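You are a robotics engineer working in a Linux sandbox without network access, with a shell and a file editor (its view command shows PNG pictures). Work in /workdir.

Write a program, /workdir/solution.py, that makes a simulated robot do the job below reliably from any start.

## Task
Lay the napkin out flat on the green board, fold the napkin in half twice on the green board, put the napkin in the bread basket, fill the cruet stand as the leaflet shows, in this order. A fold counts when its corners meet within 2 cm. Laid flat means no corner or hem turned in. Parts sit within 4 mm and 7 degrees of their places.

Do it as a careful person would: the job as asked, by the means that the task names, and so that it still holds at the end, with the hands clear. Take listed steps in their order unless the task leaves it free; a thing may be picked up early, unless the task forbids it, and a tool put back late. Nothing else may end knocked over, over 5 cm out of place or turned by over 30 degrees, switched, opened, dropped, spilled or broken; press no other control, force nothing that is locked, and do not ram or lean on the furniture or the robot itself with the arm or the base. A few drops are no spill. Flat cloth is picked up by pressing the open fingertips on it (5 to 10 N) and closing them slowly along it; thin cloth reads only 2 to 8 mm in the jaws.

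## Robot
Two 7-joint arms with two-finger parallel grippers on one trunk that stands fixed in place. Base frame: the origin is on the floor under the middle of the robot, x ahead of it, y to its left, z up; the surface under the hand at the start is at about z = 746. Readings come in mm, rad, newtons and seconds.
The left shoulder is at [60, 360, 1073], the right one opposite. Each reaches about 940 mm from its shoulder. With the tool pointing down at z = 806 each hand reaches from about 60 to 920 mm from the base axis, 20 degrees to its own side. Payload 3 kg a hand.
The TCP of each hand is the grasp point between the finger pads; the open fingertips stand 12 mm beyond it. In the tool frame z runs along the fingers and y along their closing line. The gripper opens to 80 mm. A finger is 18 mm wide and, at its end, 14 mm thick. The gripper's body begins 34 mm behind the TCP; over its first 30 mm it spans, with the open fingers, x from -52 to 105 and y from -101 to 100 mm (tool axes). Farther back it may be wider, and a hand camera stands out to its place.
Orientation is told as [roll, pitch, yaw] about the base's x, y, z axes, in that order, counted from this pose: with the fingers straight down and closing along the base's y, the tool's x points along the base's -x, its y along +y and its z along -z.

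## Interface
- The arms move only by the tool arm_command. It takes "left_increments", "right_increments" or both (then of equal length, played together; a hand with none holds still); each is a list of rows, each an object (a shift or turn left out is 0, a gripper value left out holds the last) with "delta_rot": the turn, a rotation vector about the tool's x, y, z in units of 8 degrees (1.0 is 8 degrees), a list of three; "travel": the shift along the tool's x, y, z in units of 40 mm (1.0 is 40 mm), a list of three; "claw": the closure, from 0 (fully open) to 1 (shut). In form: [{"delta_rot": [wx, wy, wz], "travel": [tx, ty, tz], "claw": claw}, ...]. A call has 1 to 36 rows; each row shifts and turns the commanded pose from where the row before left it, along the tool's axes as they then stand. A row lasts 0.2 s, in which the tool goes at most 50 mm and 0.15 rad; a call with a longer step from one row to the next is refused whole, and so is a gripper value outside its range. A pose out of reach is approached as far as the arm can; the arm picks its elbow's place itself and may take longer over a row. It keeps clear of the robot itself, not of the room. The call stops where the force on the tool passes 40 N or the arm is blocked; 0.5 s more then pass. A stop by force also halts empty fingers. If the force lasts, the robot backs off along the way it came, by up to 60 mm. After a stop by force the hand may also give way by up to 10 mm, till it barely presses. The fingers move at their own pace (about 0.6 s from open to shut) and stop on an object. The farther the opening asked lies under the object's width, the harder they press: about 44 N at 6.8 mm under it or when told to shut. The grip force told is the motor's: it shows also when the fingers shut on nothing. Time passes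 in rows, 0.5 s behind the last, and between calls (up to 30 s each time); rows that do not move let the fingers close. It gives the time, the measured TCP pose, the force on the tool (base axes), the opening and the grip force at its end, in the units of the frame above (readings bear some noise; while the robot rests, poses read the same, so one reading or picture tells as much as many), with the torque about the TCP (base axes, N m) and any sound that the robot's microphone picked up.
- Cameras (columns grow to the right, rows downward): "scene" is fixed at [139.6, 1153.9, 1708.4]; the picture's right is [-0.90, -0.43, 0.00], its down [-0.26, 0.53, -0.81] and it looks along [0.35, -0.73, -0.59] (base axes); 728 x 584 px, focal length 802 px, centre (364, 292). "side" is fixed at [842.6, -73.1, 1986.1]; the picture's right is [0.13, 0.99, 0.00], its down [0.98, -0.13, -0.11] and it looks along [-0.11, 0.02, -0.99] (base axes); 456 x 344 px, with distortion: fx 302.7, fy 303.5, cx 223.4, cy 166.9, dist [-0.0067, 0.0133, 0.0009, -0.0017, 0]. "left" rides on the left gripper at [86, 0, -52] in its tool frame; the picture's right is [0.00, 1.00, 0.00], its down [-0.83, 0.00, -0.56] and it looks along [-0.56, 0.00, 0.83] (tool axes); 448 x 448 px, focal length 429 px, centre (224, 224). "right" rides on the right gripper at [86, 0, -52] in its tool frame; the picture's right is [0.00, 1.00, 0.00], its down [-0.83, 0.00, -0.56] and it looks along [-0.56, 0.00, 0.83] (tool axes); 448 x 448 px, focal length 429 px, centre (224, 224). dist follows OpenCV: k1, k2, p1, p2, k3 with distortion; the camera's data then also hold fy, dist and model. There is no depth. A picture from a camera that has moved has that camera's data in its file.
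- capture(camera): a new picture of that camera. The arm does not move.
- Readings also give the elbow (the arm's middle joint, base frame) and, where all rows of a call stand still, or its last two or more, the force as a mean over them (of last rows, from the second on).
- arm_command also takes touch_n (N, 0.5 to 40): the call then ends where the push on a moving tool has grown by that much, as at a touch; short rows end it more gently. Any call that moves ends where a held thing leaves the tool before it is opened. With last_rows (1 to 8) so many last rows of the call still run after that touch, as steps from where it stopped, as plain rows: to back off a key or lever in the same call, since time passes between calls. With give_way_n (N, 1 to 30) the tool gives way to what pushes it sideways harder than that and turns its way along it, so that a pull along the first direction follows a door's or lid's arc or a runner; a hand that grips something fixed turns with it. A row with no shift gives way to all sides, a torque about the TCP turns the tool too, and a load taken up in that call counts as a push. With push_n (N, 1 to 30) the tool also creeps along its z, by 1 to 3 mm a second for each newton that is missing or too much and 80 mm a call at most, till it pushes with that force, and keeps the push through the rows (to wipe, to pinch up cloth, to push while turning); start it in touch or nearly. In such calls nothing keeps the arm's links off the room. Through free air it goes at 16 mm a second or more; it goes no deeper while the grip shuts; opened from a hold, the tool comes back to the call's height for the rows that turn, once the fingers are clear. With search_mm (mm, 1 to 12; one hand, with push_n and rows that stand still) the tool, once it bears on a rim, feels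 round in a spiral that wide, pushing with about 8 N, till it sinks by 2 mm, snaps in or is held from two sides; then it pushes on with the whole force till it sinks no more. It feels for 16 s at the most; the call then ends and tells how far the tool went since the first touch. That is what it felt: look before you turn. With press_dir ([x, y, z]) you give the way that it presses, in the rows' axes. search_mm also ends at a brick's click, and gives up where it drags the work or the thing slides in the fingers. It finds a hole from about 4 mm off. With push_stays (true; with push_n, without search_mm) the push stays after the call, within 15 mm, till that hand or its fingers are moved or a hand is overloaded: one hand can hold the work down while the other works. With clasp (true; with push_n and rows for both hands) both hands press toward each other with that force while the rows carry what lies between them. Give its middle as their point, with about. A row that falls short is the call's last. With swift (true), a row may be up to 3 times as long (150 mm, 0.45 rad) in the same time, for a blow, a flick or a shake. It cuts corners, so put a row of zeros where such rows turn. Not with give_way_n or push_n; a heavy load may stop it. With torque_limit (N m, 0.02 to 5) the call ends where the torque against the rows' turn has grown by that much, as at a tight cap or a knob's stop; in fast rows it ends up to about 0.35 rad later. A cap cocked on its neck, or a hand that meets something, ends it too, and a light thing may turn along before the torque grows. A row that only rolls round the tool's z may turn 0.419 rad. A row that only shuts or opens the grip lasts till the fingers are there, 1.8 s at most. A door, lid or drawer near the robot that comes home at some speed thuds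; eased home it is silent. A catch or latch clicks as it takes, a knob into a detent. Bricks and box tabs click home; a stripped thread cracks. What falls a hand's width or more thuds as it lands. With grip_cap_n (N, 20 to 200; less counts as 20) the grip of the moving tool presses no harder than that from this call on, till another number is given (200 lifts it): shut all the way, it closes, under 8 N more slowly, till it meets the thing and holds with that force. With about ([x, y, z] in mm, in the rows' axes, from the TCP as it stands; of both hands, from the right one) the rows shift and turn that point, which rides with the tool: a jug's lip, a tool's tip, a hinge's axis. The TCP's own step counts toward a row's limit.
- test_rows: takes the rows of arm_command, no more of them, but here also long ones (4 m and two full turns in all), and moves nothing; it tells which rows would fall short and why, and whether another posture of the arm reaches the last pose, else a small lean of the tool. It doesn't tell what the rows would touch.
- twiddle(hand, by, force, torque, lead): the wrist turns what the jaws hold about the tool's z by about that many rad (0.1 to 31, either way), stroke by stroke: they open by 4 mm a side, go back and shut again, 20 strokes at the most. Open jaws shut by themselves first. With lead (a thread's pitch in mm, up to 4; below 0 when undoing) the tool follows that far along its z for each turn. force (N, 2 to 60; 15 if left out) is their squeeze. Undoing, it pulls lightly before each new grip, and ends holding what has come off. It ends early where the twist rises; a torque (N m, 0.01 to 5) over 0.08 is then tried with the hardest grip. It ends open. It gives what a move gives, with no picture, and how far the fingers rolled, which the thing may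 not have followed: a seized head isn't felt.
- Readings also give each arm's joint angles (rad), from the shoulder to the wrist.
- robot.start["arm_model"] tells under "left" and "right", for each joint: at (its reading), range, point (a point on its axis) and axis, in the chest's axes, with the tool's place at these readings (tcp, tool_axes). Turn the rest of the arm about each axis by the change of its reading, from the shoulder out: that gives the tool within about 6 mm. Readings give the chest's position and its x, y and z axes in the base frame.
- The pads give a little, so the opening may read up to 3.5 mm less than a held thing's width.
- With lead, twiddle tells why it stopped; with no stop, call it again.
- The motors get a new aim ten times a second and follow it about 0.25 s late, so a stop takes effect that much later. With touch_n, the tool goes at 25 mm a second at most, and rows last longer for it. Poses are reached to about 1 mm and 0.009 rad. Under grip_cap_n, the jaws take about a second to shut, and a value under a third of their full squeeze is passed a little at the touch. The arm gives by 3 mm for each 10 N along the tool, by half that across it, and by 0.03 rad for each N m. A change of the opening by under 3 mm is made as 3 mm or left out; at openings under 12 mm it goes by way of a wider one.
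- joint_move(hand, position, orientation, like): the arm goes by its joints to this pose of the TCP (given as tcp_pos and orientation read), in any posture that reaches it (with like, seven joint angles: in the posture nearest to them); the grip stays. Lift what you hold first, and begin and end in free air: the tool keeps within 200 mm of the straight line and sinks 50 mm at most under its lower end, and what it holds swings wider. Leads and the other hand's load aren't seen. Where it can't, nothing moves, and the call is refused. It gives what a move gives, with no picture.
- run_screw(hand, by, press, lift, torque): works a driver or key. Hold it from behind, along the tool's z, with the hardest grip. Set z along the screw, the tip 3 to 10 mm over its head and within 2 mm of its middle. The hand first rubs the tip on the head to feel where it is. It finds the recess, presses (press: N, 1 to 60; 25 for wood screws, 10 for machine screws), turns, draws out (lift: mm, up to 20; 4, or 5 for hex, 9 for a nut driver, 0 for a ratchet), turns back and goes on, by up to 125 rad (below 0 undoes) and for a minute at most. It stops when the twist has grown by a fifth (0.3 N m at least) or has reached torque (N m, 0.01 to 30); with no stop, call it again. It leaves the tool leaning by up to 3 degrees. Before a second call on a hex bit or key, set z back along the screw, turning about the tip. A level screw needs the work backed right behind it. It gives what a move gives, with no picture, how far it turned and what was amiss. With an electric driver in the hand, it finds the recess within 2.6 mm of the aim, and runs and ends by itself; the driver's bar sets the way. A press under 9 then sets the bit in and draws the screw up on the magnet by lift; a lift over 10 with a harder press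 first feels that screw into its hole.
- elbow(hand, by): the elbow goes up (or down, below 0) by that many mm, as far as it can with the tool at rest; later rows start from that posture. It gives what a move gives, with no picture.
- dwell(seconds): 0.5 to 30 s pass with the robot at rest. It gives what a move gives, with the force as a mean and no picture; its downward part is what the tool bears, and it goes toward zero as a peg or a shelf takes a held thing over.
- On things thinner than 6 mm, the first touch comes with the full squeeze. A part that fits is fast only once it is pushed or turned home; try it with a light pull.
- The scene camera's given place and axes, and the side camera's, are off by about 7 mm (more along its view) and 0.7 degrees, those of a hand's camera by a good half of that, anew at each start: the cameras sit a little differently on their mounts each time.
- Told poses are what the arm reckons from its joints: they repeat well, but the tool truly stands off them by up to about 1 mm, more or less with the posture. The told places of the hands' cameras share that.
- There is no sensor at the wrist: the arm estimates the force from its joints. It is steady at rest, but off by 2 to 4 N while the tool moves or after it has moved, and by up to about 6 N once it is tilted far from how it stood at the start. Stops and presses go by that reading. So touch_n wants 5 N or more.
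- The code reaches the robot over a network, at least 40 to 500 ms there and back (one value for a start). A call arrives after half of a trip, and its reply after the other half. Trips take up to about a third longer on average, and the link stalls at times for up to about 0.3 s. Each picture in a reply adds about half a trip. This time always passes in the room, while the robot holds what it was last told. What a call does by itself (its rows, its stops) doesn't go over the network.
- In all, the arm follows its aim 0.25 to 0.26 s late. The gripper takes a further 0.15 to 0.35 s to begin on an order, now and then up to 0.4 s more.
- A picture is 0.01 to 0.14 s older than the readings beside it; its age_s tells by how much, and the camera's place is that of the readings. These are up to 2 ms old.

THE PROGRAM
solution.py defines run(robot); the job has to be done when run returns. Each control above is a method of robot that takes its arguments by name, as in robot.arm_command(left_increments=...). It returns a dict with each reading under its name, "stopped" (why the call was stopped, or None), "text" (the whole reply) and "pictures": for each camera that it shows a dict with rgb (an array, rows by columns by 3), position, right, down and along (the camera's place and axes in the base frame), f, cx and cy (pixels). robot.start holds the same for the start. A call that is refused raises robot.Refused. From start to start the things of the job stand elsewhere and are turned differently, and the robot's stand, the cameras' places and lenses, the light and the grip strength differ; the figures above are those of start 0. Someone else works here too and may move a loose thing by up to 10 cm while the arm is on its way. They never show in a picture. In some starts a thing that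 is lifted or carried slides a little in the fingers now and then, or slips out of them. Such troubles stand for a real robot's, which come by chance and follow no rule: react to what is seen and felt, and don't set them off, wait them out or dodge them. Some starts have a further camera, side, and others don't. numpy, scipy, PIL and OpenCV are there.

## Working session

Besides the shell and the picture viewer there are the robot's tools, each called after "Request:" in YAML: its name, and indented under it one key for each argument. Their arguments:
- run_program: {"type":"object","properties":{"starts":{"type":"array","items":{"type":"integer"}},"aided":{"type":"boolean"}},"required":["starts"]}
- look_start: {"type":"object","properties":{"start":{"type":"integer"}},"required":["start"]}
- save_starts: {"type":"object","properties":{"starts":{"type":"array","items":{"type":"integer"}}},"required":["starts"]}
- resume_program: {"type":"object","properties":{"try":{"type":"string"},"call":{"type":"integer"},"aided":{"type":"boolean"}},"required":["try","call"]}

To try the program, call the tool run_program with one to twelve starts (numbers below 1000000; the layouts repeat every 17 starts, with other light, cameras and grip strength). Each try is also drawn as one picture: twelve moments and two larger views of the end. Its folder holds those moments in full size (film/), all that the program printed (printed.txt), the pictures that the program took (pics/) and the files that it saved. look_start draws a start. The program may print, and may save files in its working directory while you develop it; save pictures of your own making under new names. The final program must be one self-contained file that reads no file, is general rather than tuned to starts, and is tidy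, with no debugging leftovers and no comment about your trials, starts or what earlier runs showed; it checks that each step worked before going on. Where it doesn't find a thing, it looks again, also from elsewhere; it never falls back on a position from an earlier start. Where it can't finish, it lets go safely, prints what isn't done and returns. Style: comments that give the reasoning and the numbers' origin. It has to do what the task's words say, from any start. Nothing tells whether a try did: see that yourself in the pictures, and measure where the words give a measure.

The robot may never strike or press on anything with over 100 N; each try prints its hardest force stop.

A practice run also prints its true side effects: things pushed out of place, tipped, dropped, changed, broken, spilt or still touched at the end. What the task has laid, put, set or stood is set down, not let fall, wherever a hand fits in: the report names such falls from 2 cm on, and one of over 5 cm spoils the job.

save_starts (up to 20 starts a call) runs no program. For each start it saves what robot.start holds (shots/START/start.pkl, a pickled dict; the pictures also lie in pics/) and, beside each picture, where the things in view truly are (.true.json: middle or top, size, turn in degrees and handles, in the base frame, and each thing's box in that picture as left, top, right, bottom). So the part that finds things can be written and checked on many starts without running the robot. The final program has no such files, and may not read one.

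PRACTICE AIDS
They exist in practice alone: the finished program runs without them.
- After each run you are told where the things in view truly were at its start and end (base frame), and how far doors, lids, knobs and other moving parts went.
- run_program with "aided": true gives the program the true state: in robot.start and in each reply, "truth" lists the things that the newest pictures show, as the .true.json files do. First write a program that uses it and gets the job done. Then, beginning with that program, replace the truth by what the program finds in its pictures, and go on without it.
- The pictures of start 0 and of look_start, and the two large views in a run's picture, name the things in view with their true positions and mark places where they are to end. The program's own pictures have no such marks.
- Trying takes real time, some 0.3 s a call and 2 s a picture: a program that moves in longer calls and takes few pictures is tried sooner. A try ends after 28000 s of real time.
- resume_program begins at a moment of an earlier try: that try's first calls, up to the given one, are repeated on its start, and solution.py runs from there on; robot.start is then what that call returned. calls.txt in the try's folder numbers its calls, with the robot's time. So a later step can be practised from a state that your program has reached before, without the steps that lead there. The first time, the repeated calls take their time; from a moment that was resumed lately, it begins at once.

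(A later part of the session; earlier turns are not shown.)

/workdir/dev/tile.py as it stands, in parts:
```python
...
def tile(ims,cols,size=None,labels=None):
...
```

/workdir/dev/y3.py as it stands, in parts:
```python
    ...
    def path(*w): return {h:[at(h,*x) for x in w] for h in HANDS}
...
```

```bash
cd /workdir; cat src/c_body.py src/d_room.py
```

```text
# ----------------------------------------------------------------------------- reach and clearance

SHOULDER = {"left": np.array([60.0, 360.0, 1073.0]), "right": np.array([60.0, -360.0, 1073.0])}
ARM_SPAN = 719.0        # shoulder to wrist centre with the arm straight, from the arm model
ARM_FOLDED = 230.0      # the same with the elbow 5 degrees from its end
WRIST_BACK = 207.0      # the wrist centre lies this far behind the TCP ...
WRIST_ASIDE = 88.0      # ... and this far off the tool's axis, toward the shoulder
# Joint 7 turns from -209 to 119 degrees (mirrored on the right); 15 degrees are kept in hand.
YAW_RANGE = {"left": (-194.0, 104.0), "right": (-104.0, 194.0)}


def wrist_centres(hand, poses):
    z = axes(poses)[..., 2]
    on_axis = poses[..., :3] - WRIST_BACK * z
    home = SHOULDER[hand] - on_axis
    home -= z * (home * z).sum(-1, keepdims=True)
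    return on_axis + WRIST_ASIDE * home / np.linalg.norm(home, axis=-1, keepdims=True)


def reach_left(hand, poses):
    """How many mm of reach are to spare at each pose; none at all where the wrist cannot turn that far."""
    poses = np.asarray(poses, float)
    arm = wrist_centres(hand, poses) - SHOULDER[hand]
    turn = poses[..., 3] - np.degrees(np.arctan2(arm[..., 1], arm[..., 0]))
    low, high = YAW_RANGE[hand]
    far = np.linalg.norm(arm, axis=-1)
    spare = np.minimum(ARM_SPAN - far, far - ARM_FOLDED)
    return np.where((turn < low) | (turn > high), -1000.0, spare)


def box_points(x, y, z, pitch):
    """Points on the faces of a box given by its three ranges."""
    ticks = [np.linspace(a, b, max(2, math.ceil(abs(b - a) / pitch) + 1)) for a, b in (x, y, z)]
    grid = np.stack(np.meshgrid(*ticks, indexing="ij"), -1)
    inner = np.zeros(grid.shape[:3], bool)
    inner[1:-1, 1:-1, 1:-1] = True
    return grid[~inner]


def finger_points(opening):
    """The pads are 18 x 14 mm; toward the body the fingers bend outward by 12 mm."""
    half = opening / 2
    finger = np.vstack([box_points((-9, 9), (half, half + 14), (-6, 12), 6),
                        box_points((-10, 10), (half + 10, half + 20), (-15, -15), 6),
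                        box_points((-11, 11), (half + 12, half + 26), (-34, -24), 8)])
    return np.vstack([finger, finger * [1, -1, 1]])


def body_points():
    """The gripper behind the fingers, as measured in pictures of one hand taken by the other."""
    around = np.array([heading(a) for a in range(0, 360, 20)])
    parts = [box_points((-20, 20), (-102, 102), (-62, -34), 10),
             box_points((-27, 27), (-102, 102), (-122, -76), 16),
             box_points((-52, -25), (-16, 16), (-90, -54), 10),
             box_points((76, 110), (-16, 16), (-93, -58), 11)]
    parts += [box_points((x, x), (-8, 8), (-122 + 0.45 * x, -106 + 0.45 * x), 16) for x in range(30, 80, 10)]
    parts += [np.column_stack([around * radius, np.full(len(around), z)])
              for radius, z in ((46, -120), (90, -125), (90, -155), (46, -190), (60, -230), (60, -300))]
    return np.vstack(parts)


BODY = body_points()


def hand_points(poses, points):
    poses = np.asarray(poses, float)
    return poses[..., None, :3] + points @ np.swapaxes(axes(poses), -1, -2)


def arm_points(hand, p):
    """A coarse outline of hand, wrist and forearm, as centres and radii of balls."""
    tool = np.array([[0, y, z] for y in (-75, -25, 25, 75) for z in (-55, -95)] +
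                    [[0, 0, -5], [93, 0, -75], [-35, 0, -72], [0, 0, -150], [0, 0, -210], [0, 0, -260]], float)
    radii = [33] * 8 + [30, 25, 25, 85, 55, 55] + [85, 70, 70]
    wrist = wrist_centres(hand, p)
    elbow = (wrist + SHOULDER[hand]) / 2 + [0, 0, 180]
    forearm = [wrist + (elbow - wrist) * k for k in (0, 0.3, 0.6)]
    return np.vstack([hand_points(p, tool), forearm]), np.array(radii, float)


def gap_between_arms(left, right):
    (a, ra), (b, rb) = arm_points("left", left), arm_points("right", right)
    return float((np.linalg.norm(a[:, None] - b[None], axis=-1) - ra[:, None] - rb[None]).min())


# ----------------------------------------------------------------------------- obstacles and paths

BOARD_Z = 746.0             # the top of the board, as the task gives it
TABLE_Z = BOARD_Z - 6       # the board is 6 mm thick
REST = {"left": pose((360, 500), 1090), "right": pose((360, -500), 1090)}
ELBOW_UP = [0.0, 0.0, 0.0, 2.1, 0.0, 1.06, 0.0]     # joint angles of an arm that lies in one upright plane


def rotation(degrees):
    return np.column_stack([heading(degrees), heading(degrees + 90)])


def outside(*excess):
    """Signed distance from a solid, given by how far each of its bounds is passed."""
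    return np.sqrt(sum(np.maximum(e, 0) ** 2 for e in excess)) + np.minimum(np.maximum.reduce(excess), 0)


class Block:
    """An upright box that stands on the table."""

    def __init__(self, centre, yaw, half, top):
        self.centre, self.yaw, self.half, self.top = np.array(centre, float), yaw, np.array(half, float), top

    def local(self, points):
        return (np.asarray(points, float)[..., :2] - self.centre) @ rotation(self.yaw)

    def world(self, local):
        return self.centre + np.asarray(local, float) @ rotation(self.yaw).T

    def covers(self, xy, margin=0.0):
        return np.all(np.abs(self.local(xy)) < self.half + margin, -1)

    def corners(self):
        return self.world(self.half * [[1, 1], [-1, 1], [-1, -1], [1, -1]])

    def distance(self, points):
        beyond = np.abs(self.local(points)) - self.half
        return outside(beyond[..., 0], beyond[..., 1], points[..., 2] - self.top)


class Basket(Block):
    """An open box with walls 15 mm thick."""

    def distance(self, points):
        beyond = (np.abs(self.local(points)) - self.half).max(-1)
        return outside(beyond, -15 - beyond, points[..., 2] - self.top)


class Post:
    """An upright cylinder that stands on the table."""

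    def __init__(self, centre, radius, top):
        self.centre, self.radius, self.top = np.array(centre, float), radius, top

    def distance(self, points):
        return outside(np.linalg.norm(points[..., :2] - self.centre, axis=-1) - self.radius, points[..., 2] - self.top)


class Leaflet:
    """The leaflet, 265 mm high, leans back by 27 degrees from its foot. It stands behind the board's left half."""

    def __init__(self, board, gap=0.0, turn=0.0):
        self.foot = Block(board.world((board.half[0] + gap, 310)), board.yaw + turn, (0, 0), TABLE_Z)

    def distance(self, points):
        ahead, aside = np.moveaxis(self.foot.local(points), -1, 0)
        face = (points[..., 2] - TABLE_Z) * math.sin(0.45) - ahead * math.cos(0.45)
        return outside(face, -350 - aside, points[..., 2] - (TABLE_Z + 270))


class Planner(Arms):
    """Arms that find their way round what stands on the table, and round each other."""

    def __init__(self, robot):
        super().__init__(robot)
        self.obstacles = []
        self.load = np.zeros((0, 3))    # outline of what is carried, in the tool's axes
        self.held = set()               # the hands that hold the cloth

    def clearance(self, poses, opening, obstacles=None):
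        """The least gap between the hand and the room, for each pose. Fingertips may touch the table."""
        points = hand_points(poses, np.vstack([BODY, self.load, finger_points(opening)]))
        gap = points[..., :len(BODY) + len(self.load), 2].min(-1) - BOARD_Z
        for obstacle in self.obstacles if obstacles is None else obstacles:
            gap = np.minimum(gap, obstacle.distance(points).min(-1))
        return gap

    def passable(self, paths, opening, start=None):
        tracks = {}
        for hand in HANDS:
            path = np.vstack([(start or self.aim)[hand], *paths.get(hand, [])])
            tracks[hand] = blend(path, np.linspace(0, len(path) - 1, 43))
            if hand in paths:
                gap = self.clearance(tracks[hand], max(opening or 0, self.width(hand)))
                reach = reach_left(hand, tracks[hand])
                if gap.min() < min(15, gap[0] - 1, gap[-1] - 1) or reach.min() < min(5, reach[0] - 1, reach[-1] - 1):
                    return False
        gap = [gap_between_arms(*pair) for pair in zip(tracks["left"][::3], tracks["right"][::3])]
        return min(gap) >= min(20, gap[0] - 1, max(gap[-1] - 1, 0))

    def route(self, goals, opening):
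        """The lowest clear way to the goals: straight, in a bow round the shoulder, or up, across and down."""
        ways = [{hand: [goal] for hand, goal in goals.items()}]
        for near in (0.5, 0.8, 0.2):
            ways.append({h: [self.aim[h] + (goal - self.aim[h]) * near + [130, 0, 0, 0, 0, 0], goal] for h, goal in goals.items()})
        # The high ways are drawn in toward the rest if the reach is short.
        for pull, height in itertools.product((0.0, 0.12, 0.3), (850, 920, 990, 1060, 1130)):
            ways.append({})
            for hand, goal in goals.items():
                ends = [raised(p, max(0.0, height - p[2])) for p in (self.aim[hand], goal)]
                for end in ends:
                    end[:2] += pull * (REST[hand][:2] - end[:2])
                ways[-1][hand] = ends + [goal]
        return next((way for way in ways if self.passable(way, opening)), None)

    def lift_elbow(self, hand):
        """The elbow wanders aside as the tool turns, into the other arm's way. Joints 2 and 3 tell how far."""
        joints = self.now[hand + "_joint angles"]
        if abs(math.sin(joints[1]) * math.sin(joints[2])) > 0.17:
            self.now = self.robot.elbow(hand=hand, by=300)

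    def wound_up(self, hand):
        """Passing the upright, the upper arm may wind round by half a turn and come near the ends of its joints."""
        empty = hand not in self.held and not len(self.load)
        return empty and abs(self.now[hand + "_joint angles"][2]) > 1.3

    def unwind(self, hand):
        """A move by the joints strays from its line, so it is made only high above everything."""
        for goal in (self.aim[hand], REST[hand]):
            if self.wound_up(hand) and goal[2] > 1080 and (way := self.route({hand: goal}, None)):
                self.move(way)
                if self.at(hand)[2] > 1060:
                    with contextlib.suppress(self.robot.Refused):
                        angles = Rotation.from_matrix(axes(goal) @ TOOL_DOWN).as_euler("xyz")
                        self.now = self.robot.joint_move(hand=hand, position=goal[:3].tolist(), orientation=angles.tolist(), like=ELBOW_UP)
                        self.aim[hand] = goal.copy()
                    debug("unwind", hand, goal, self.now[hand + "_joint angles"], self.at(hand) - goal)

    def go(self, goals, opening=None, step=45.0):
        """Travel through free air. An empty hand that is in the way goes to its rest first."""
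        for _ in range(2):
            for hand in goals:
                self.unwind(hand)
            way = self.route(goals, opening)
            for hand in sorted(set(HANDS) - set(self.held), key=lambda h: (h in goals, h)):
                if way is None and (aside := self.route({hand: REST[hand]}, None)) and not self.move(aside, step):
                    way = self.route(goals, opening)
            stopped = "no clear way" if way is None else self.move(way, step, opening)
            if not any(map(self.wound_up, goals)):
                break
        for hand in goals:
            self.lift_elbow(hand)
        return stopped
```

```bash
cd /workdir; cat src/e_survey.py; wc -l src/*.py; cat dev/sum.py dev/log.sh dev/show.sh dev/base.py; cat dev/a3.py; nproc
```

```text
# ----------------------------------------------------------------------------- board, table and cameras

BOARD_HALF = np.array([205.0, 210.0])       # the board measures 410 by 420 mm
BASKET_Z = TABLE_Z + 5                      # the floor of the bread basket


def enclosing_block(xy, top):
    """The smallest rectangle round some points, with its first axis the one nearer to the base's x."""
    centre, _, angle = cv2.minAreaRect(np.asarray(xy, np.float32))
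    block = Block(centre, wrap(angle, 90), (0, 0), top)
    block.half = np.abs(block.local(xy)).max(0)
    return block


def find_basket(view):
    """The bread basket, 245 mm square and 40 mm high, is much browner than the table. None if it is not in full view."""
    plan = Plan(view, view.locate(view.centre, TABLE_Z), 300, TABLE_Z + 38)
    smooth = cv2.blur(plan.rgb, (3, 3))
    logs = np.log(np.maximum(smooth, 0) + 12)
    brown = logs[..., 0] - logs[..., 2]
    table = np.percentile(brown[plan.seen & ~is_green(smooth)], 35)
    mask = (brown > table + 0.25) & (pinkness(smooth) < 0.1) & plan.seen
    mask = largest(opened(ndimage.binary_fill_holes(closed(opened(mask, 2), 3)), 8))
    if mask.sum() < 200 ** 2:
        return None
    box = enclosing_block(plan.xy[mask], TABLE_Z + 42)
    return Basket(box.centre, box.yaw, box.half, box.top) if np.abs(box.half - 122).max() < 12 else None


def board_in(views, around, half):
    """The rectangle round the largest green patch that the views show together, or None."""
    plans = [Plan(view, around, half, BOARD_Z) for view in views]
    green = np.any([is_green(cv2.blur(plan.rgb, (5, 5))) & plan.seen for plan in plans], 0)
    green = largest(opened(closed(green, 3), 28))
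    return enclosing_block(plans[0].xy[green], BOARD_Z) if green.sum() > 150 ** 2 else None


def board_edges(view, board):
    """Pixels where the green ends, searched across the four sides of the expected board."""
    offsets = np.arange(-16, 16.1, 0.5)
    found = []
    for axis, sign in itertools.product((0, 1), (1, -1)):
        local = np.zeros((60, len(offsets), 2))
        local[..., 1 - axis] = np.linspace(-0.94, 0.94, 60)[:, None] * board.half[1 - axis]
        local[..., axis] = sign * (board.half[axis] + offsets)
        points = on_level(board.world(local), BOARD_Z)
        colours = view.colours(points)
        for line, colour, shown in zip(points, colours, view.shows(points).all(1)):
            green = ndimage.uniform_filter1d(colour[:, 1] - colour[:, 0], 3)
            inside, beyond = np.median(green[:10]), np.median(green[-10:])
            if shown and is_green(colour[:10].mean(0)) and -0.02 < redness(colour[-10:].mean(0)) < 0.2:
                last = np.nonzero(green > (inside + beyond) / 2)[0][-1]
                if last < len(green) - 1:
                    part = (green[last] - (inside + beyond) / 2) / (green[last] - green[last + 1])
                    found.append((*view.project(line[last] + part * (line[last + 1] - line[last])), axis, sign))
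    return np.reshape(found, (-1, 4))


def calibrate(views, board):
    """Fit the board and both cameras' mounts to the board's edges, seen by each hand from several sides."""
    def unpack(x):
        return {"left": x[:6], "right": x[6:12]}, Block(x[12:14], x[14], x[15:17], BOARD_Z)

    def beyond(x):
        mounts, block = unpack(x)
        parts = []
        for (hand, view), points in zip(views, edges):
            view.correct(mounts[hand])
            axis, sign = points[:, 2].astype(int), points[:, 3]
            # The outline is the board's rounded top edge, or its foot where the camera sees that side.
            parts.append(np.minimum(*[sign * block.local(view.locate(points[:, :2], z))[np.arange(len(axis)), axis]
                                      for z in (BOARD_Z - 1, TABLE_Z + 1)]) - block.half[axis])
        return np.concatenate(parts)

    def misfit(x):
        # The mounts are off by some 3 mm (more along the view) and 0.3 degrees. The 50 or so points of an edge
        # share the arm's error of about 0.7 mm, so together they count as one measurement. The board's size
        # tells how far away the cameras are, unless it is plainly another board.
        size = x[15:17] - BOARD_HALF
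        return np.r_[x[:12] / np.tile([3, 3, 7, 0.3, 0.3, 0.3], 2), weights * beyond(x) / 0.7 / math.sqrt(50),
                     size / 0.5 * (np.abs(board.half - BOARD_HALF).max() < 8)]

    x = np.r_[np.zeros(12), board.centre, board.yaw, board.half]
    for spread in (10, 3, 2):
        edges = [board_edges(view, unpack(x)[1]) for _, view in views]
        weights = 1 / (1 + (beyond(x) / spread) ** 2)
        x = optimize.least_squares(misfit, x, x_scale="jac").x
    errors = np.abs(beyond(x))
    if len(errors) < 400 or np.median(errors) > 1.5:
        raise GiveUp("the board's edges do not fit a rectangle")
    return unpack(x)


class Worker(Planner):
    """The arms with their cameras, and what they have found out about the table."""

    def __init__(self, robot):
        super().__init__(robot)
        self.mounts = {hand: np.zeros(6) for hand in HANDS}
        self.board = self.basket = None
        self.table_edge = -BOARD_HALF[0] - 40      # along the board's first axis

    def surface(self, xy):
        if self.basket and self.basket.covers(xy):
            return BASKET_Z
        return BOARD_Z if self.board.covers(xy) else TABLE_Z

    def picture(self, hand):
        """The hand camera's view, without what the other arm covers."""
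        view = View(self.robot.capture(camera=hand)["pictures"][hand], self.mounts[hand], self.width(hand))
        other = other_hand(hand)
        body, wrist = hand_points(self.at(other), BODY), wrist_centres(other, self.at(other))
        ball = box_points((-60, 60), (-60, 60), (-60, 60), 120)
        for solid in (body[BODY[:, 2] > -125], np.vstack([body[BODY[:, 2] <= -125], wrist + ball]),
                      np.vstack([wrist + ball, self.now[other + "_elbow"] + ball])):
            view.hide(solid)
        return view

    def look(self, hand, target, distance, yaw, slant=0.0):
        """A picture of a point, from as near to the wished side as the arm gets. Empty hands only."""
        wishes = sorted(itertools.product((0, 20, -20, 45, -45, 90, -90), (0, 8, 16, 24, -8, -16), (1, 0.9, 1.15)),
                        key=lambda w: abs(w[0]) / 3 + abs(w[1]) + 100 * abs(w[2] - 1))
        poses = np.array([camera_pose(target, distance * far, yaw + turn, slant + more) for turn, more, far in wishes])
        poses = poses[reach_left(hand, poses) > 15]
        for p in poses[self.clearance(poses, 80) > 20][:4]:
            if not self.go({hand: p}, 80) or self.clearance(self.at(hand), 80) > 20 > norm(self.at(hand)[:3] - p[:3]) / 3:
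                return self.picture(hand)
        raise GiveUp(f"the {hand} hand finds no place to look from")

    def overview(self):
        """The whole board from straight above; yaw 180 holds the camera out beyond the hand."""
        self.go({"left": REST["left"]})
        return self.look("right", on_level(self.board.world((-15, 0)), BOARD_Z), 500, 180)

    def find_board(self):
        """Roughly from the first pictures, then from above, searching the table if need be."""
        self.obstacles = [Block((700, 0), 0, (450, 900), 900)]
        views = [View(picture, opening=80 if name in HANDS else None) for name, picture in self.robot.start["pictures"].items()]
        guess = board_in(views, (600, 0), 550)
        self.go({"left": REST["left"]})
        for spot in ([guess.centre] if guess else []) + [(600, 0), (600, 300), (600, -300)]:
            for _ in range(3):
                guess = board_in([self.look("right", on_level(spot, BOARD_Z) - [15, 0, 0], 520, 180)], spot, 400)
                if guess is None:
                    break
                if norm(guess.centre - spot) < 25:
                    return guess
                spot = guess.centre
        raise GiveUp("no green board is to be seen")

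    def survey(self):
        self.board = self.find_board()
        self.keep_to_board()
        views = []
        for hand, side in (("right", 1), ("left", -1)):
            for local, distance, yaw, slant in (((-15, 0), 500, 180, 0), ((0, 0), 480, 100, 15), ((0, 0), 520, 15, 25),
                                                ((-165, -165), 240, 45, 15), ((-165, -165), 240, 150, 0)):
                with contextlib.suppress(GiveUp):
                    views.append((hand, self.look(hand, on_level(self.board.world(local), BOARD_Z), distance, yaw * side, slant)))
            self.go({hand: REST[hand]})
        self.mounts, self.board = calibrate(views, self.board)
        self.keep_to_board()

    def keep_to_board(self):
        """Until they are found, bottles (140 mm) may stand anywhere left of the board, and low things right of it."""
        board = self.board
        self.obstacles = [Block(board.world((0, board.half[1] + 400)), board.yaw, (600, 400), TABLE_Z + 145), Leaflet(board),
                          self.basket or Block(board.world((0, -board.half[1] - 400)), board.yaw, (600, 400), TABLE_Z + 70)]

    def locate_basket(self):
        spots = [self.basket.centre] if self.basket else []
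        for spot in [*spots, *self.board.world([(250, -360), (150, -360), (250, -260), (250, -450), (0, -360), (100, 0)])]:
            with contextlib.suppress(GiveUp):
                if basket := find_basket(self.look("right", on_level(spot, TABLE_Z + 20), 500, 170)):
                    debug("basket", basket.centre, basket.yaw, basket.half)
                    self.basket = basket
                    return self.keep_to_board()
        raise GiveUp("the bread basket is not to be seen")

    def feel_table_edge(self):
        """Touch the table's front with the shut fingers; the outer one stands 14 mm before the TCP."""
        def spot(u, z):
            return pose(self.board.world((u, -60)), z, self.board.yaw + 90)
        for start in (self.table_edge - 34, self.table_edge - 70):
            if self.go({"right": spot(start, TABLE_Z + 50)}, 0) or self.move({"right": spot(start, TABLE_Z + 2)}, 5, touch_n=8):
                self.move({"right": spot(start, TABLE_Z + 50)}, 15)
                continue
            touched = self.move({"right": spot(-self.board.half[0] - 20, TABLE_Z + 2)}, 3, touch_n=6)
            edge = self.board.local(self.at("right"))[0] + 14
            debug("edge", edge, self.force("right"), touched)
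            self.move({"right": [spot(edge - 24, TABLE_Z + 2), spot(edge - 24, TABLE_Z + 60)]}, 15)
            if touched:
                self.table_edge = edge
                return
        raise GiveUp("the table's front edge is not to be felt")
   166 src/a_motion.py
   140 src/b_camera.py
    85 src/c_body.py
   155 src/d_room.py
   197 src/e_survey.py
    84 src/f_napkin.py
    77 src/f_shape.py
   263 src/g_handle.py
   203 src/h_spread.py
   178 src/h_then_fold.py
   182 src/i_parts.py
   293 src/j_cruet.py
    28 src/z_main.py
  2051 total
import sys,glob,re
for d in sorted(glob.glob('runs/%s_*'%sys.argv[1])):
    out=[]
    for l in open(d+'/debug.txt'):
        w=l.split()
        if not w: continue
        if w[0]=='t':
            m=re.match(r't (\S+) area (\S+)',l); out.append('%s:a%s'%(m[1],m[2][1:] if m[2][0]=='0' else m[2]))
        elif w[0]=='pinch': out.append('P'+('' if float(w[-1])>0.5 else 'x'))
        elif w[0]=='catch': out.append('c' if w[1]=='True' else 'C')
        elif w[0]=='width' and float(w[1])<=0.5: out[-1]+='x'
        elif w[0]=='lay': out.append('L%s/%s'%(w[1],w[2]))
        elif w[0]=='smooth': out.append('sm')
        elif w[0]=='slide': out.append('s')
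        elif w[0]=='scoop': out.append('SC'+('' if w[1]=='None' else '!'))
        elif w[0]=='moved': out.append('FOLD')
        elif w[0]=='play': out.append('<play!>')
        elif w[0]=='!!': out.append('!!')
        elif w[0] in('SERVED','FILLED','GIVEUP'): out.append(' '.join(w[:2]))
        elif w[0]=='in' and w[1]=='basket': out.append('see')
        elif w[0]=='basket' and w[1]=='plans': out.append('BASKET')
    print(d[5:],' '.join(out)); print()
#!/bin/bash
cd /workdir; for d in runs/$1*; do echo "== $d"; grep -v "snap\|^basket\|^play stopped in row .* the force on the tool ch" $d/debug.txt | sed -E 's/ -?0\.00 -?0\.00\]/]/g; s/ None\]/]/g; s/the force on the tool passed its limit at/FORCE/; s/^(span [0-9]+ \S+).*/\1/' | awk '/^span/{s=s" "$2"/"$3;next}{if(s)print "span"s;s="";print}' | cut -c1-${2:-150}; done
#!/bin/bash
# dev/show.sh run cols size [glob]
cd /workdir; python3 - "$@" <<'P'
import sys,glob,cv2; sys.path.insert(0,'dev'); from tile import tile
run,cols,size,*g=sys.argv[1:]; fs=[f for d in sorted(glob.glob(f'runs/{run}*')) for p in (g or ['n*.png']) for f in sorted(glob.glob(d+'/'+p))]
cv2.imwrite('view/a.png',tile([cv2.imread(f) for f in fs],int(cols),int(size),[f.split('start')[1][:-4] for f in fs]))
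P
import glob,json,os,sys,pickle
import numpy as np,cv2
sys.path.insert(0,'/workdir/dev')
from tile import tile
exec(''.join(open(f).read() for f in sorted(glob.glob('/workdir/src/[a-y]_*.py'))))
def loadpic(f):
    d=json.load(open(f[:-4]+'.json')); d['rgb']=cv2.imread(f)[...,::-1].copy(); return d
def loadview(f): return View(loadpic(f))
def save(name,im): cv2.imwrite('/workdir/view/'+name+'.png',im[...,::-1] if im.ndim==3 else im)
LIMIT=520
class Late(Exception): pass
def run(robot):
    robot,A=known(robot); C=Folder(A); old=C.see
    def see():
        N=old()
        if A.now['time']>LIMIT: raise Late()
        return N
    C.see=see
    try: C.lay_flat(); debug('FLAT',A.now['time'])
    except (GiveUp,Late) as e: debug('GIVEUP',repr(e))
2
```

```bash
cd /workdir; ls runs/099_start68 runs/099_start68/pics | head -60; python3 - <<'E'
import cv2,glob,numpy as np
ims=[cv2.resize(cv2.imread(f)[60:420,60:420],(400,400)) for f in sorted(glob.glob('runs/099_start*/n01.png'))]
cv2.imwrite('view/a.png',np.vstack([np.hstack(ims[i:i+4]) for i in (0,4,8)]))
E
```

```text
runs/099_start68:
cal.pkl
calls.txt
debug.txt
film
film.png
n01.png
n02.png
n03.png
n04.png
n05.png
n06.png
n07.png
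n08.png
n09.png
n10.png
n11.png
n12.png
n13.png
n14.png
pics
printed.txt
solution.py

runs/099_start68/pics:
000_left.json
000_left.png
000_right.json
000_right.png
000_scene.json
000_scene.png
000_side.json
000_side.png
004_right.json
004_right.png
006_right.json
006_right.png
009_right.json
009_right.png
011_right.json
011_right.png
014_right.json
014_right.png
017_right.json
017_right.png
023_left.json
023_left.png
025_left.json
025_left.png
028_left.json
028_left.png
031_left.json
031_left.png
034_left.json
034_left.png
040_right.json
040_right.png
050_right.json
050_right.png
056_left.json
```

View /workdir/view/a.png

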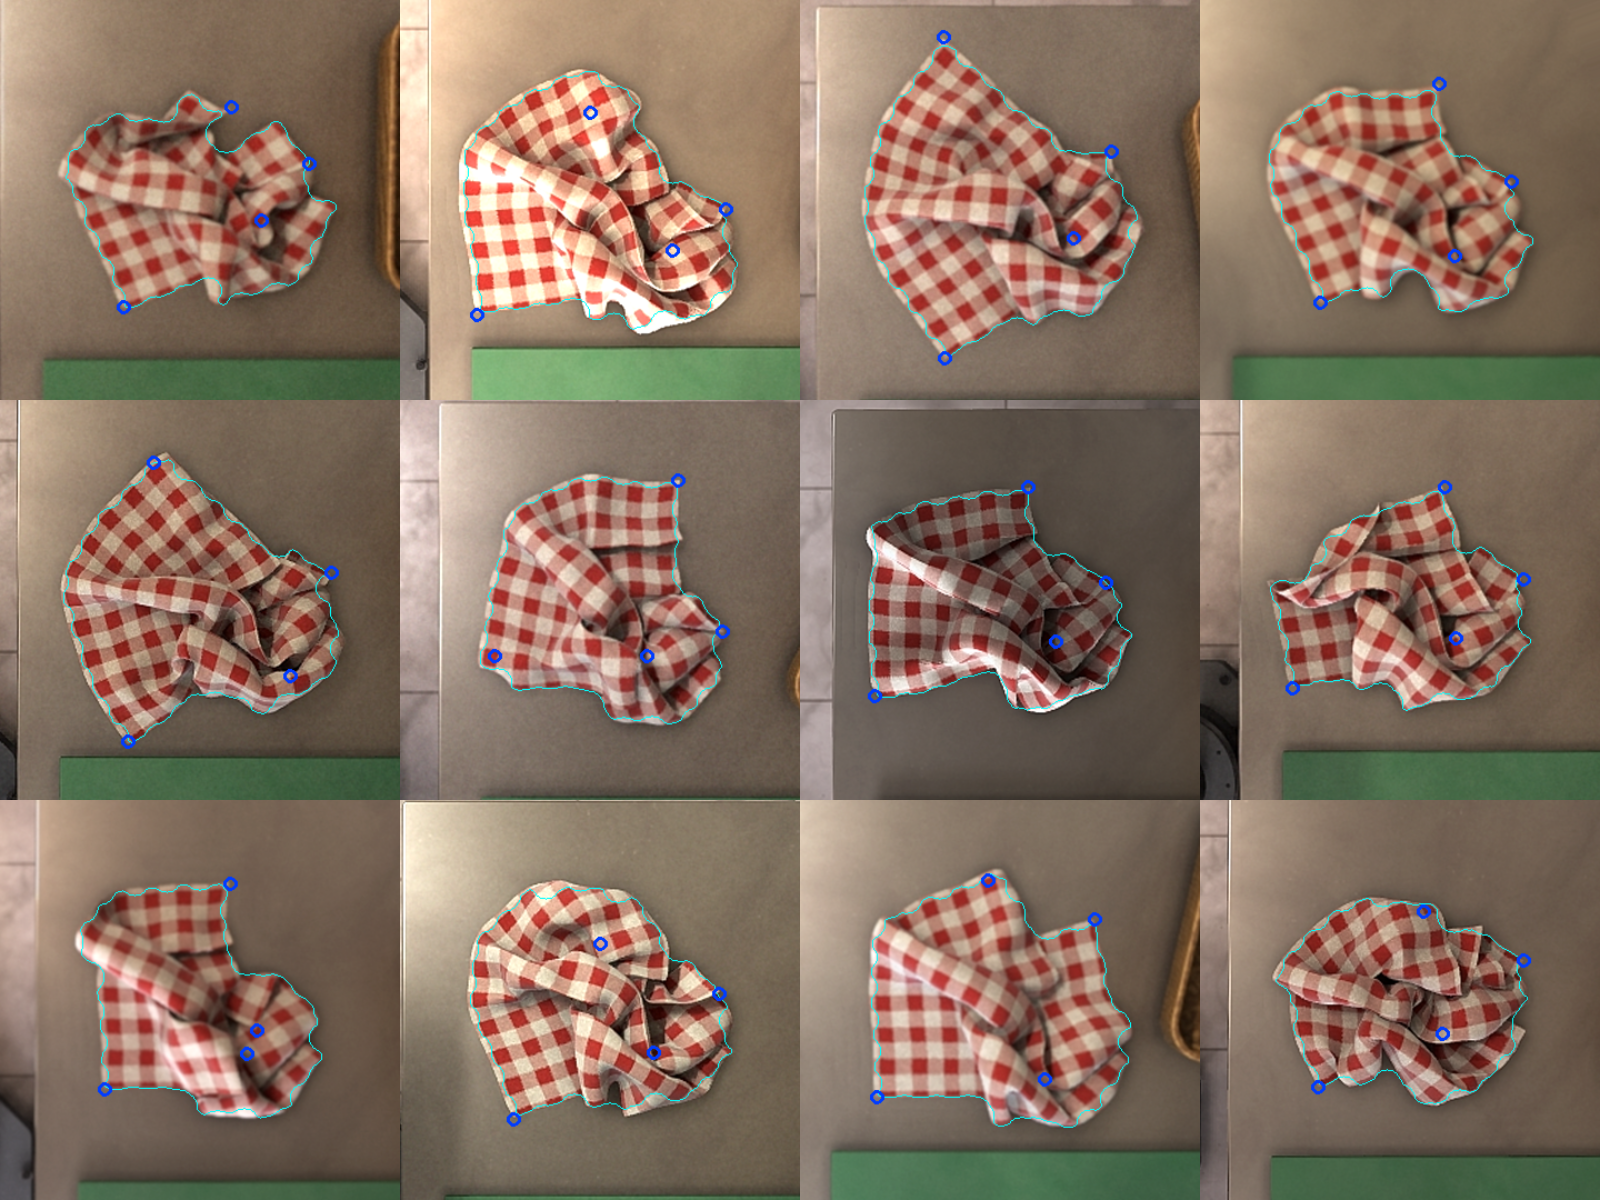

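```bash
cd /workdir; grep -v "snap\|true" runs/099_start81/debug.txt | cut -c1-170 | tail -42; echo; grep -n -B3 -A3 "short" runs/099_start79/debug.txt | cut -c1-220 | head -40; grep -h "^  width" runs/099*/debug.txt | awk '{printf "%s ",$2}'
```

```text
smooth [430 -95] 92 9.0
t 375 area 1.01 [[333 336 337 332] [[0.20 0.53 14.9 3.5] 1.92]]
hem [-69 -64] [-178 -26.4] 0.90
slide [584 64] [496 56] 0.90 [left right]
hem [19.3 21.2] [-264 -37] 0.33
scoop None [1.80 2.00] [3.8 0.00] [[0.10 2.68 -2.12 0.31] [-0.64 2.77 0.02 -0.29]]
moved {left:[-0.47 -5.6] right:[-2.29 6.6]} {left:18.5 right:20.0} {left:[663 226] right:[666 -107]}
folded? [3.8 -2.26] [-2.57 5.1] [2.81 2.61 1.10 10.8] 1.85 0.15
hem [-315 -145] [-13.7 134] 87
slide [584 56] [498 -5.1] 87 [left right]
hem [18.7 22.2] [-264 -91] 1.17
scoop None [2.40 2.20] [-4.0 -4.0] [[0.15 2.50 -2.04 0.26] [0.52 2.55 -2.00 0.42]]
moved {left:[3.2 -13.8] right:[-6.6 1.02]} {left:18.1 right:20.9} {left:[672 75] right:[661 -96]}
folded? [2.91 3.0] [0.46 1.59] [2.43 3.8 3.3 1.85] 1.30 0.39
slide [583 -10.0] [442 30] 144 [right]
basket [823 -304] 13.0 [123 123]
in basket [-294 414] [170 170 172 173] 0.34
scoop None [3.2] [0.00] [[0.03 2.35 -1.45 0.31]]
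basket plans [164 166 169]
in basket [20.0 -4.9] [167 174 156 161] 1.55
t 584 area 0.24 
hem None None
pinch [832 -295 758 90 0.00 0.00] 2.00
catch True hang 253 yaw 90 -90 3 [550 7.0 1014] 104
  width 2.20
catch True hang 326 yaw 40 70 -6 [588 -24.7 1010] 44
  width 2.20
catch True hang 327 yaw 100 -90 3 [518 53 1010] 67
  width 2.20
catch True hang 307 yaw 10.0 90 0 [608 3.1 1002] 66
  width 2.20
catch True hang 315 yaw 120 -90 3 [523 62 998] 58
  width 2.20
catch True hang 309 yaw -200 90 27 [570 5.7 1026] 52
  width 2.20
t 933 area 0.14 
hem None []
pinch [515 27.9 760 90 0.00 0.00] 4.4
catch True hang 84 yaw 80 -90 -3 [554 -14.4 1118] 63
  width 3.2
play no clear way [{left:[554 -12.1 1170 -90 0.00 -82] right:[554 -26.2 1208 80 0.00 0.00]} {left:[553 -9.2 1234 -90 0.00 -82] right:[553 -38 1264 80 0.00 0.00]} {left:[5
GIVEUP Late()

15-   true -40 73 [[544 -21.0 982] [518 10.0 1046] [500 43 1064] [607 -20.0 1108]]
16-catch True hang 192 yaw -40 -70 -12 [537 -32 1010] 40
17-  width 1.90
18:play the right hand fell short by 13 mm set() {left:[547 -6.9 1316 -90 -1.19 -81] right:[550 -118 1250 -40 0.45 1.34]}
19-  snap 2 #82 0.22 [[495 -154 747] [547 -106 747] [427 -167 747] [628 -113 750]] 817
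20-t 196 area 0.22 
21-hem None []
1.80 2.20 2.20 1.80 2.20 1.70 1.70 1.70 1.70 2.80 1.70 2.80 1.70 2.20 1.70 2.20 1.70 2.80 1.70 0.00 2.50 2.80 2.50 1.70 2.00 1.70 2.30 1.70 2.10 2.00 2.00 2.00 0.00 2.30 2.00 2.00 2.00 2.00 2.30 2.00 2.30 2.00 2.70 2.30 2.30 2.30 1.80 2.00 1.80 2.10 1.70 2.50 1.80 2.40 1.80 2.00 1.80 2.20 2.20 1.80 1.80 1.90 1.90 2.20 2.20 2.20 1.90 1.90 2.20 1.80 0.00 2.10 1.80 0.00 0.00 2.10 1.60 2.40 2.20 2.20 2.20 2.20 2.20 2.20 3.2 2.20 2.20 
```

```bash
cd /workdir; grep "true" runs/099_start81/debug.txt | tail -44 | cut -c1-150 | awk 'NR%7==2'; python dev/sum.py 099
```

```text
   true -38 297 [[585 36 1042] [605 18.0 1025] [551 16.0 1335] [537 18.0 1299]]
   true 66 323 [[544 -28.0 1169] [546 -25.0 1181] [550 84 992] [558 56 987]]
   true -94 349 [[582 42 1042] [600 24.0 1032] [550 24.0 1300] [561 20.0 1282]]
   true 122 376 [[553 -26.0 1147] [558 -20.0 1160] [520 76 976] [532 59 971]]
   true -150 402 [[460 2.00 1066] [464 9.0 1054] [572 13.0 1321] [573 4.0 1312]]
   true 0 441 [[537 61 1308] [525 72 1281] [504 32 1277] [566 24.0 1253]]
   true 80 462 [[601 15.0 1147] [596 49 1056] [565 36 1124] [576 -7.0 1106]]
099_start68 116:a.27 P c C L255/-1 274:a.60 s SC L223/-1 341:a.66 !! P 417:a.62 P c c C L233/-1 636:a.83 s SC L221/-1 696:a.92 s SC L266/1 770:a1.01 s SC FOLD s SC FOLD s see s see SC BASKET GIVEUP Late()

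099_start69 105:a.35 P c <play!> 184:a.23 P c C L264/-1 326:a.96 s SC L266/1 394:a1.00 s SC FOLD s s s SC FOLD 554:a.23 P c C L304/-1 692:a.34 P c C L276/-1 822:a.31 P c C L232/-1 958:a.79 s SC L247/1 GIVEUP Late()

099_start70 104:a.38 P c C L267/-1 240:a.46 s 243:a.46 P c C L271/-1 374:a.35 P c cx c C L274/-1 594:a.38 P C L296/-1 698:a.80 s SC L263/1 764:a1.00 s SC FOLD 830:a.46 s !! SC! 864:a.44 P c C L290/-1 GIVEUP Late()

099_start72 99:a.29 P c C L271/-1 231:a.70 s SC L217/-1 281:a.91 s SC L205/-1 340:a.82 s SC L193/-1 391:a.77 s SC L206/-1 445:a.97 s 464:a.98 P c C L241/-1 600:a.81 s SC L267/1 668:a.98 s SC L255/-1 718:a.97 s SC L265/1 782:a1.01 s SC s s s s s s SC s 993:a.92 s SC L259/1 GIVEUP Late()

099_start73 110:a.35 P c c c Cx C L252/-1 386:a.71 s SC L261/1 460:a.95 s SC L268/-1 524:a1.00 s SC s s s SC FOLD 677:a.53 s SC L272/1 753:a.53 s SC L271/-1 813:a.48 s SC L275/1 885:a.48 s SC L268/-1 947:a.51 Px <play!> 974:a.51 s 976:a.51 P GIVEUP Late()

099_start75 109:a.31 P c c c c C L258/-1 397:a.61 s 400:a.61 P c C L268/-1 561:a.48 s 563:a.48 P c C L278/-1 701:a.33 !! P 769:a.31 P c C L260/-1 910:a.43 P c GIVEUP Late()

099_start76 119:a.30 P c C L289/-1 282:a.50 s 286:a.49 P c C L254/-1 440:a.53 s 443:a.53 P c C L303/-1 604:a.38 P c C L274/-1 761:a.42 !! P 846:a.35 P c C L281/-1 GIVEUP Late()

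099_start78 !! 112:a.26 !! P <play!> 131:a.30 P <play!> 167:a.26 P c C L301/-1 303:a.68 s 306:a.68 P C L286/-1 393:a.80 s SC L214/-1 449:a.96 s 468:a.97 sm 489:a.97 sm 508:a.98 s SC L263/1 563:a1.00 s SC FOLD 624:a.50 s SC L278/1 682:a.50 s SC L271/-1 744:a.53 s SC 787:a.51 s 806:a.53 s SC 846:a.51 P c C L245/-1 992:a.98 s SC L263/1 GIVEUP Late()

099_start79 107:a.27 P c <play!> 196:a.22 P c C L311/-1 332:a.58 s 334:a.58 P c C L228/-1 495:a.82 s SC L226/-1 555:a.91 s SC L260/1 624:a.91 s SC L256/-1 684:a.96 s SC L230/-1 744:a.90 P c c C L239/-1 932:a.82 s SC L242/1 GIVEUP Late()

099_start80 106:a.31 P c Cx C L263/-1 293:a.69 P c Cx Cx C L262/-1 513:a.84 s SC L258/1 583:a.99 s SC FOLD s SC FOLD s see SC BASKET see SERVED 780 GIVEUP Late()

099_start81 113:a.34 P c C L289/-1 260:a.84 s SC L256/1 332:a.99 s 351:a1.01 sm 375:a1.01 s SC FOLD s SC FOLD s see SC BASKET see 584:a.24 P c c c c c c 933:a.14 P c <play!> GIVEUP Late()

099_start84 102:a.26 P c C L289/-1 230:a.65 s SC L263/1 293:a1.00 s SC FOLD s SC FOLD s see SC BASKET see SERVED 479 !! FILLED 791
```

```bash
cd /workdir; for s in 69 70 73 78 81 68 80 84; do echo == $s; grep -A3 "^moved\|^basket plans" runs/099_start$s/debug.txt | grep -v "^--" | grep "snap\|folded\|moved\|in basket" | cut -c1-140; done
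```

```text
== 69
moved {left:[-0.01 3.9] right:[-0.91 -3.3]} {left:18.2 right:18.5} {left:[665 126] right:[664 -207]}
  snap 6 #211 0.52 [[660 -202 747] [662 133 747] [669 126 747] [657 -203 747]] 761
folded? [-0.71 1.07] [4.4 3.4] [6.5 2.52 5.4 2.40] 2.05 0.22
moved {left:[-5.9 -3.7] right:[-2.35 4.1]} {left:21.2 right:21.7} {left:[664 75] right:[664 -96]}
  snap 10 #256 0.24 [[655 71 747] [622 64 772] [606 68 761] [656 69 747]] 774
folded? [-16.1 -16.8] [5.3 -1.06] [4.0 3.1 1.70 0.62] 1.04 8.8
== 70
moved {left:[-2.17 -4.7] right:[-2.58 -3.4]} {left:18.3 right:18.3} {left:[715 65] right:[713 -266]}
  snap 9 #415 0.45 [[685 -261 786] [682 39 787] [700 67 754] [710 -265 750]] 787
folded? [-18.4 -13.5] [2.49 0.68] [0.53 0.62 0.98 1.89] 1.03 1.82
== 73
moved {left:[-7.2 7.0] right:[-0.39 -7.6]} {left:18.2 right:19.4} {left:[665 63] right:[665 -272]}
  snap 10 #317 0.53 [[667 -270 747] [687 59 751] [653 73 747] [660 -263 747]] 763
folded? [19.3 -10.1] [-0.37 14.7] [14.2 0.98 2.06 0.83] 4.0 0.25
== 78
moved {left:[-2.97 0.54] right:[0.80 -1.59]} {left:17.8 right:19.2} {left:[565 128] right:[567 -204]}
  snap 13 #280 0.48 [[578 -176 761] [570 -200 747] [568 128 747] [561 129 749]] 763
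folded? [3.2 -10.4] [5.8 -4.0] [1.87 8.0 3.6 1.65] 3.3 0.54
== 81
moved {left:[-0.47 -5.6] right:[-2.29 6.6]} {left:18.5 right:20.0} {left:[663 226] right:[666 -107]}
  snap 7 #185 0.51 [[664 224 754] [665 220 747] [652 -113 747] [662 -98 758]] 763
folded? [3.8 -2.26] [-2.57 5.1] [2.81 2.61 1.10 10.8] 1.85 0.15
moved {left:[3.2 -13.8] right:[-6.6 1.02]} {left:18.1 right:20.9} {left:[672 75] right:[661 -96]}
  snap 9 #213 0.26 [[675 64 760] [663 66 761] [674 48 747] [662 60 756]] 769
folded? [2.91 3.0] [0.46 1.59] [2.43 3.8 3.3 1.85] 1.30 0.39
  snap 11 #240 0.25 [[884 -199 757] [871 -202 753] [904 -216 759] [878 -201 754]] 771
in basket [20.0 -4.9] [167 174 156 161] 1.55
  snap 12 #243 0.25 [[884 -199 757] [871 -202 753] [904 -216 759] [878 -201 754]] 771
== 68
moved {left:[3.7 -0.64] right:[-2.76 -1.04]} {left:18.7 right:19.1} {left:[717 179] right:[715 -156]}
  snap 10 #349 0.50 [[707 -155 747] [717 179 747] [716 179 748] [708 -156 748]] 754
folded? [0.57 -0.20] [-1.48 4.3] [5.4 0.40 2.44 4.4] 1.93 0.20
moved {left:[0.50 -4.9] right:[-1.31 5.3]} {left:19.1 right:19.0} {left:[720 74] right:[715 -94]}
  snap 12 #377 0.26 [[729 65 747] [735 60 752] [740 59 748] [730 66 748]] 762
folded? [-1.60 4.4] [2.74 2.06] [5.0 1.50 3.0 1.75] 1.18 0.13
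== 80
moved {left:[0.53 0.88] right:[0.82 -0.32]} {left:18.6 right:19.9} {left:[613 170] right:[614 -163]}
  snap 6 #323 0.49 [[615 170 751] [616 -162 751] [611 -161 747] [615 171 747]] 755
folded? [1.89 -0.18] [6.2 5.7] [1.60 2.48 2.65 1.11] 1.12 0.12
moved {left:[-1.33 -0.38] right:[1.17 0.00]} {left:20.3 right:19.8} {left:[614 82] right:[615 -86]}
  snap 8 #352 0.26 [[630 79 748] [628 81 748] [627 77 747] [626 78 754]] 761
folded? [1.39 -3.00] [1.77 -0.88] [1.61 2.58 1.58 1.03] 1.23 0.18
  snap 10 #379 0.26 [[761 -207 752] [760 -205 751] [760 -206 747] [761 -209 758]] 759
in basket [-7.0 7.0] [166 157 170 157] 0.20
== 84
moved {left:[0.43 0.53] right:[-0.15 -1.22]} {left:19.1 right:18.7} {left:[714 228] right:[715 -106]}
  snap 5 #166 0.50 [[726 228 747] [721 231 750] [714 -102 755] [708 -102 747]] 762
folded? [-0.72 -1.69] [1.81 -1.18] [0.55 3.3 2.40 1.43] 1.91 0.17
moved {left:[-0.28 -1.19] right:[2.12 -11.4]} {left:19.4 right:21.3} {left:[715 89] right:[716 -81]}
  snap 7 #194 0.26 [[703 94 761] [716 89 754] [713 91 753] [713 84 747]] 765
folded? [3.1 0.45] [3.2 4.0] [4.1 2.79 2.30 0.73] 0.97 0.14
  snap 9 #223 0.27 [[854 -355 761] [846 -357 748] [848 -358 747] [849 -353 746]] 761
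in basket [-1.05 -8.8] [168 167 170 164] 0.19
```

```bash
cd /workdir; python3 - <<'E'
import cv2,glob,numpy as np,sys
sys.path.insert(0,'dev'); from tile import tile
L=[(69,10),(70,9),(73,10),(78,12),(78,13),(81,7),(81,9),(81,11)]
ims=[cv2.imread('runs/099_start%d/n%02d.png'%l)[30:450,30:450] for l in L]
cv2.imwrite('view/a.png',tile(ims,4,400,['%d-%d'%l for l in L]))
E
```

```text
(no output)
```

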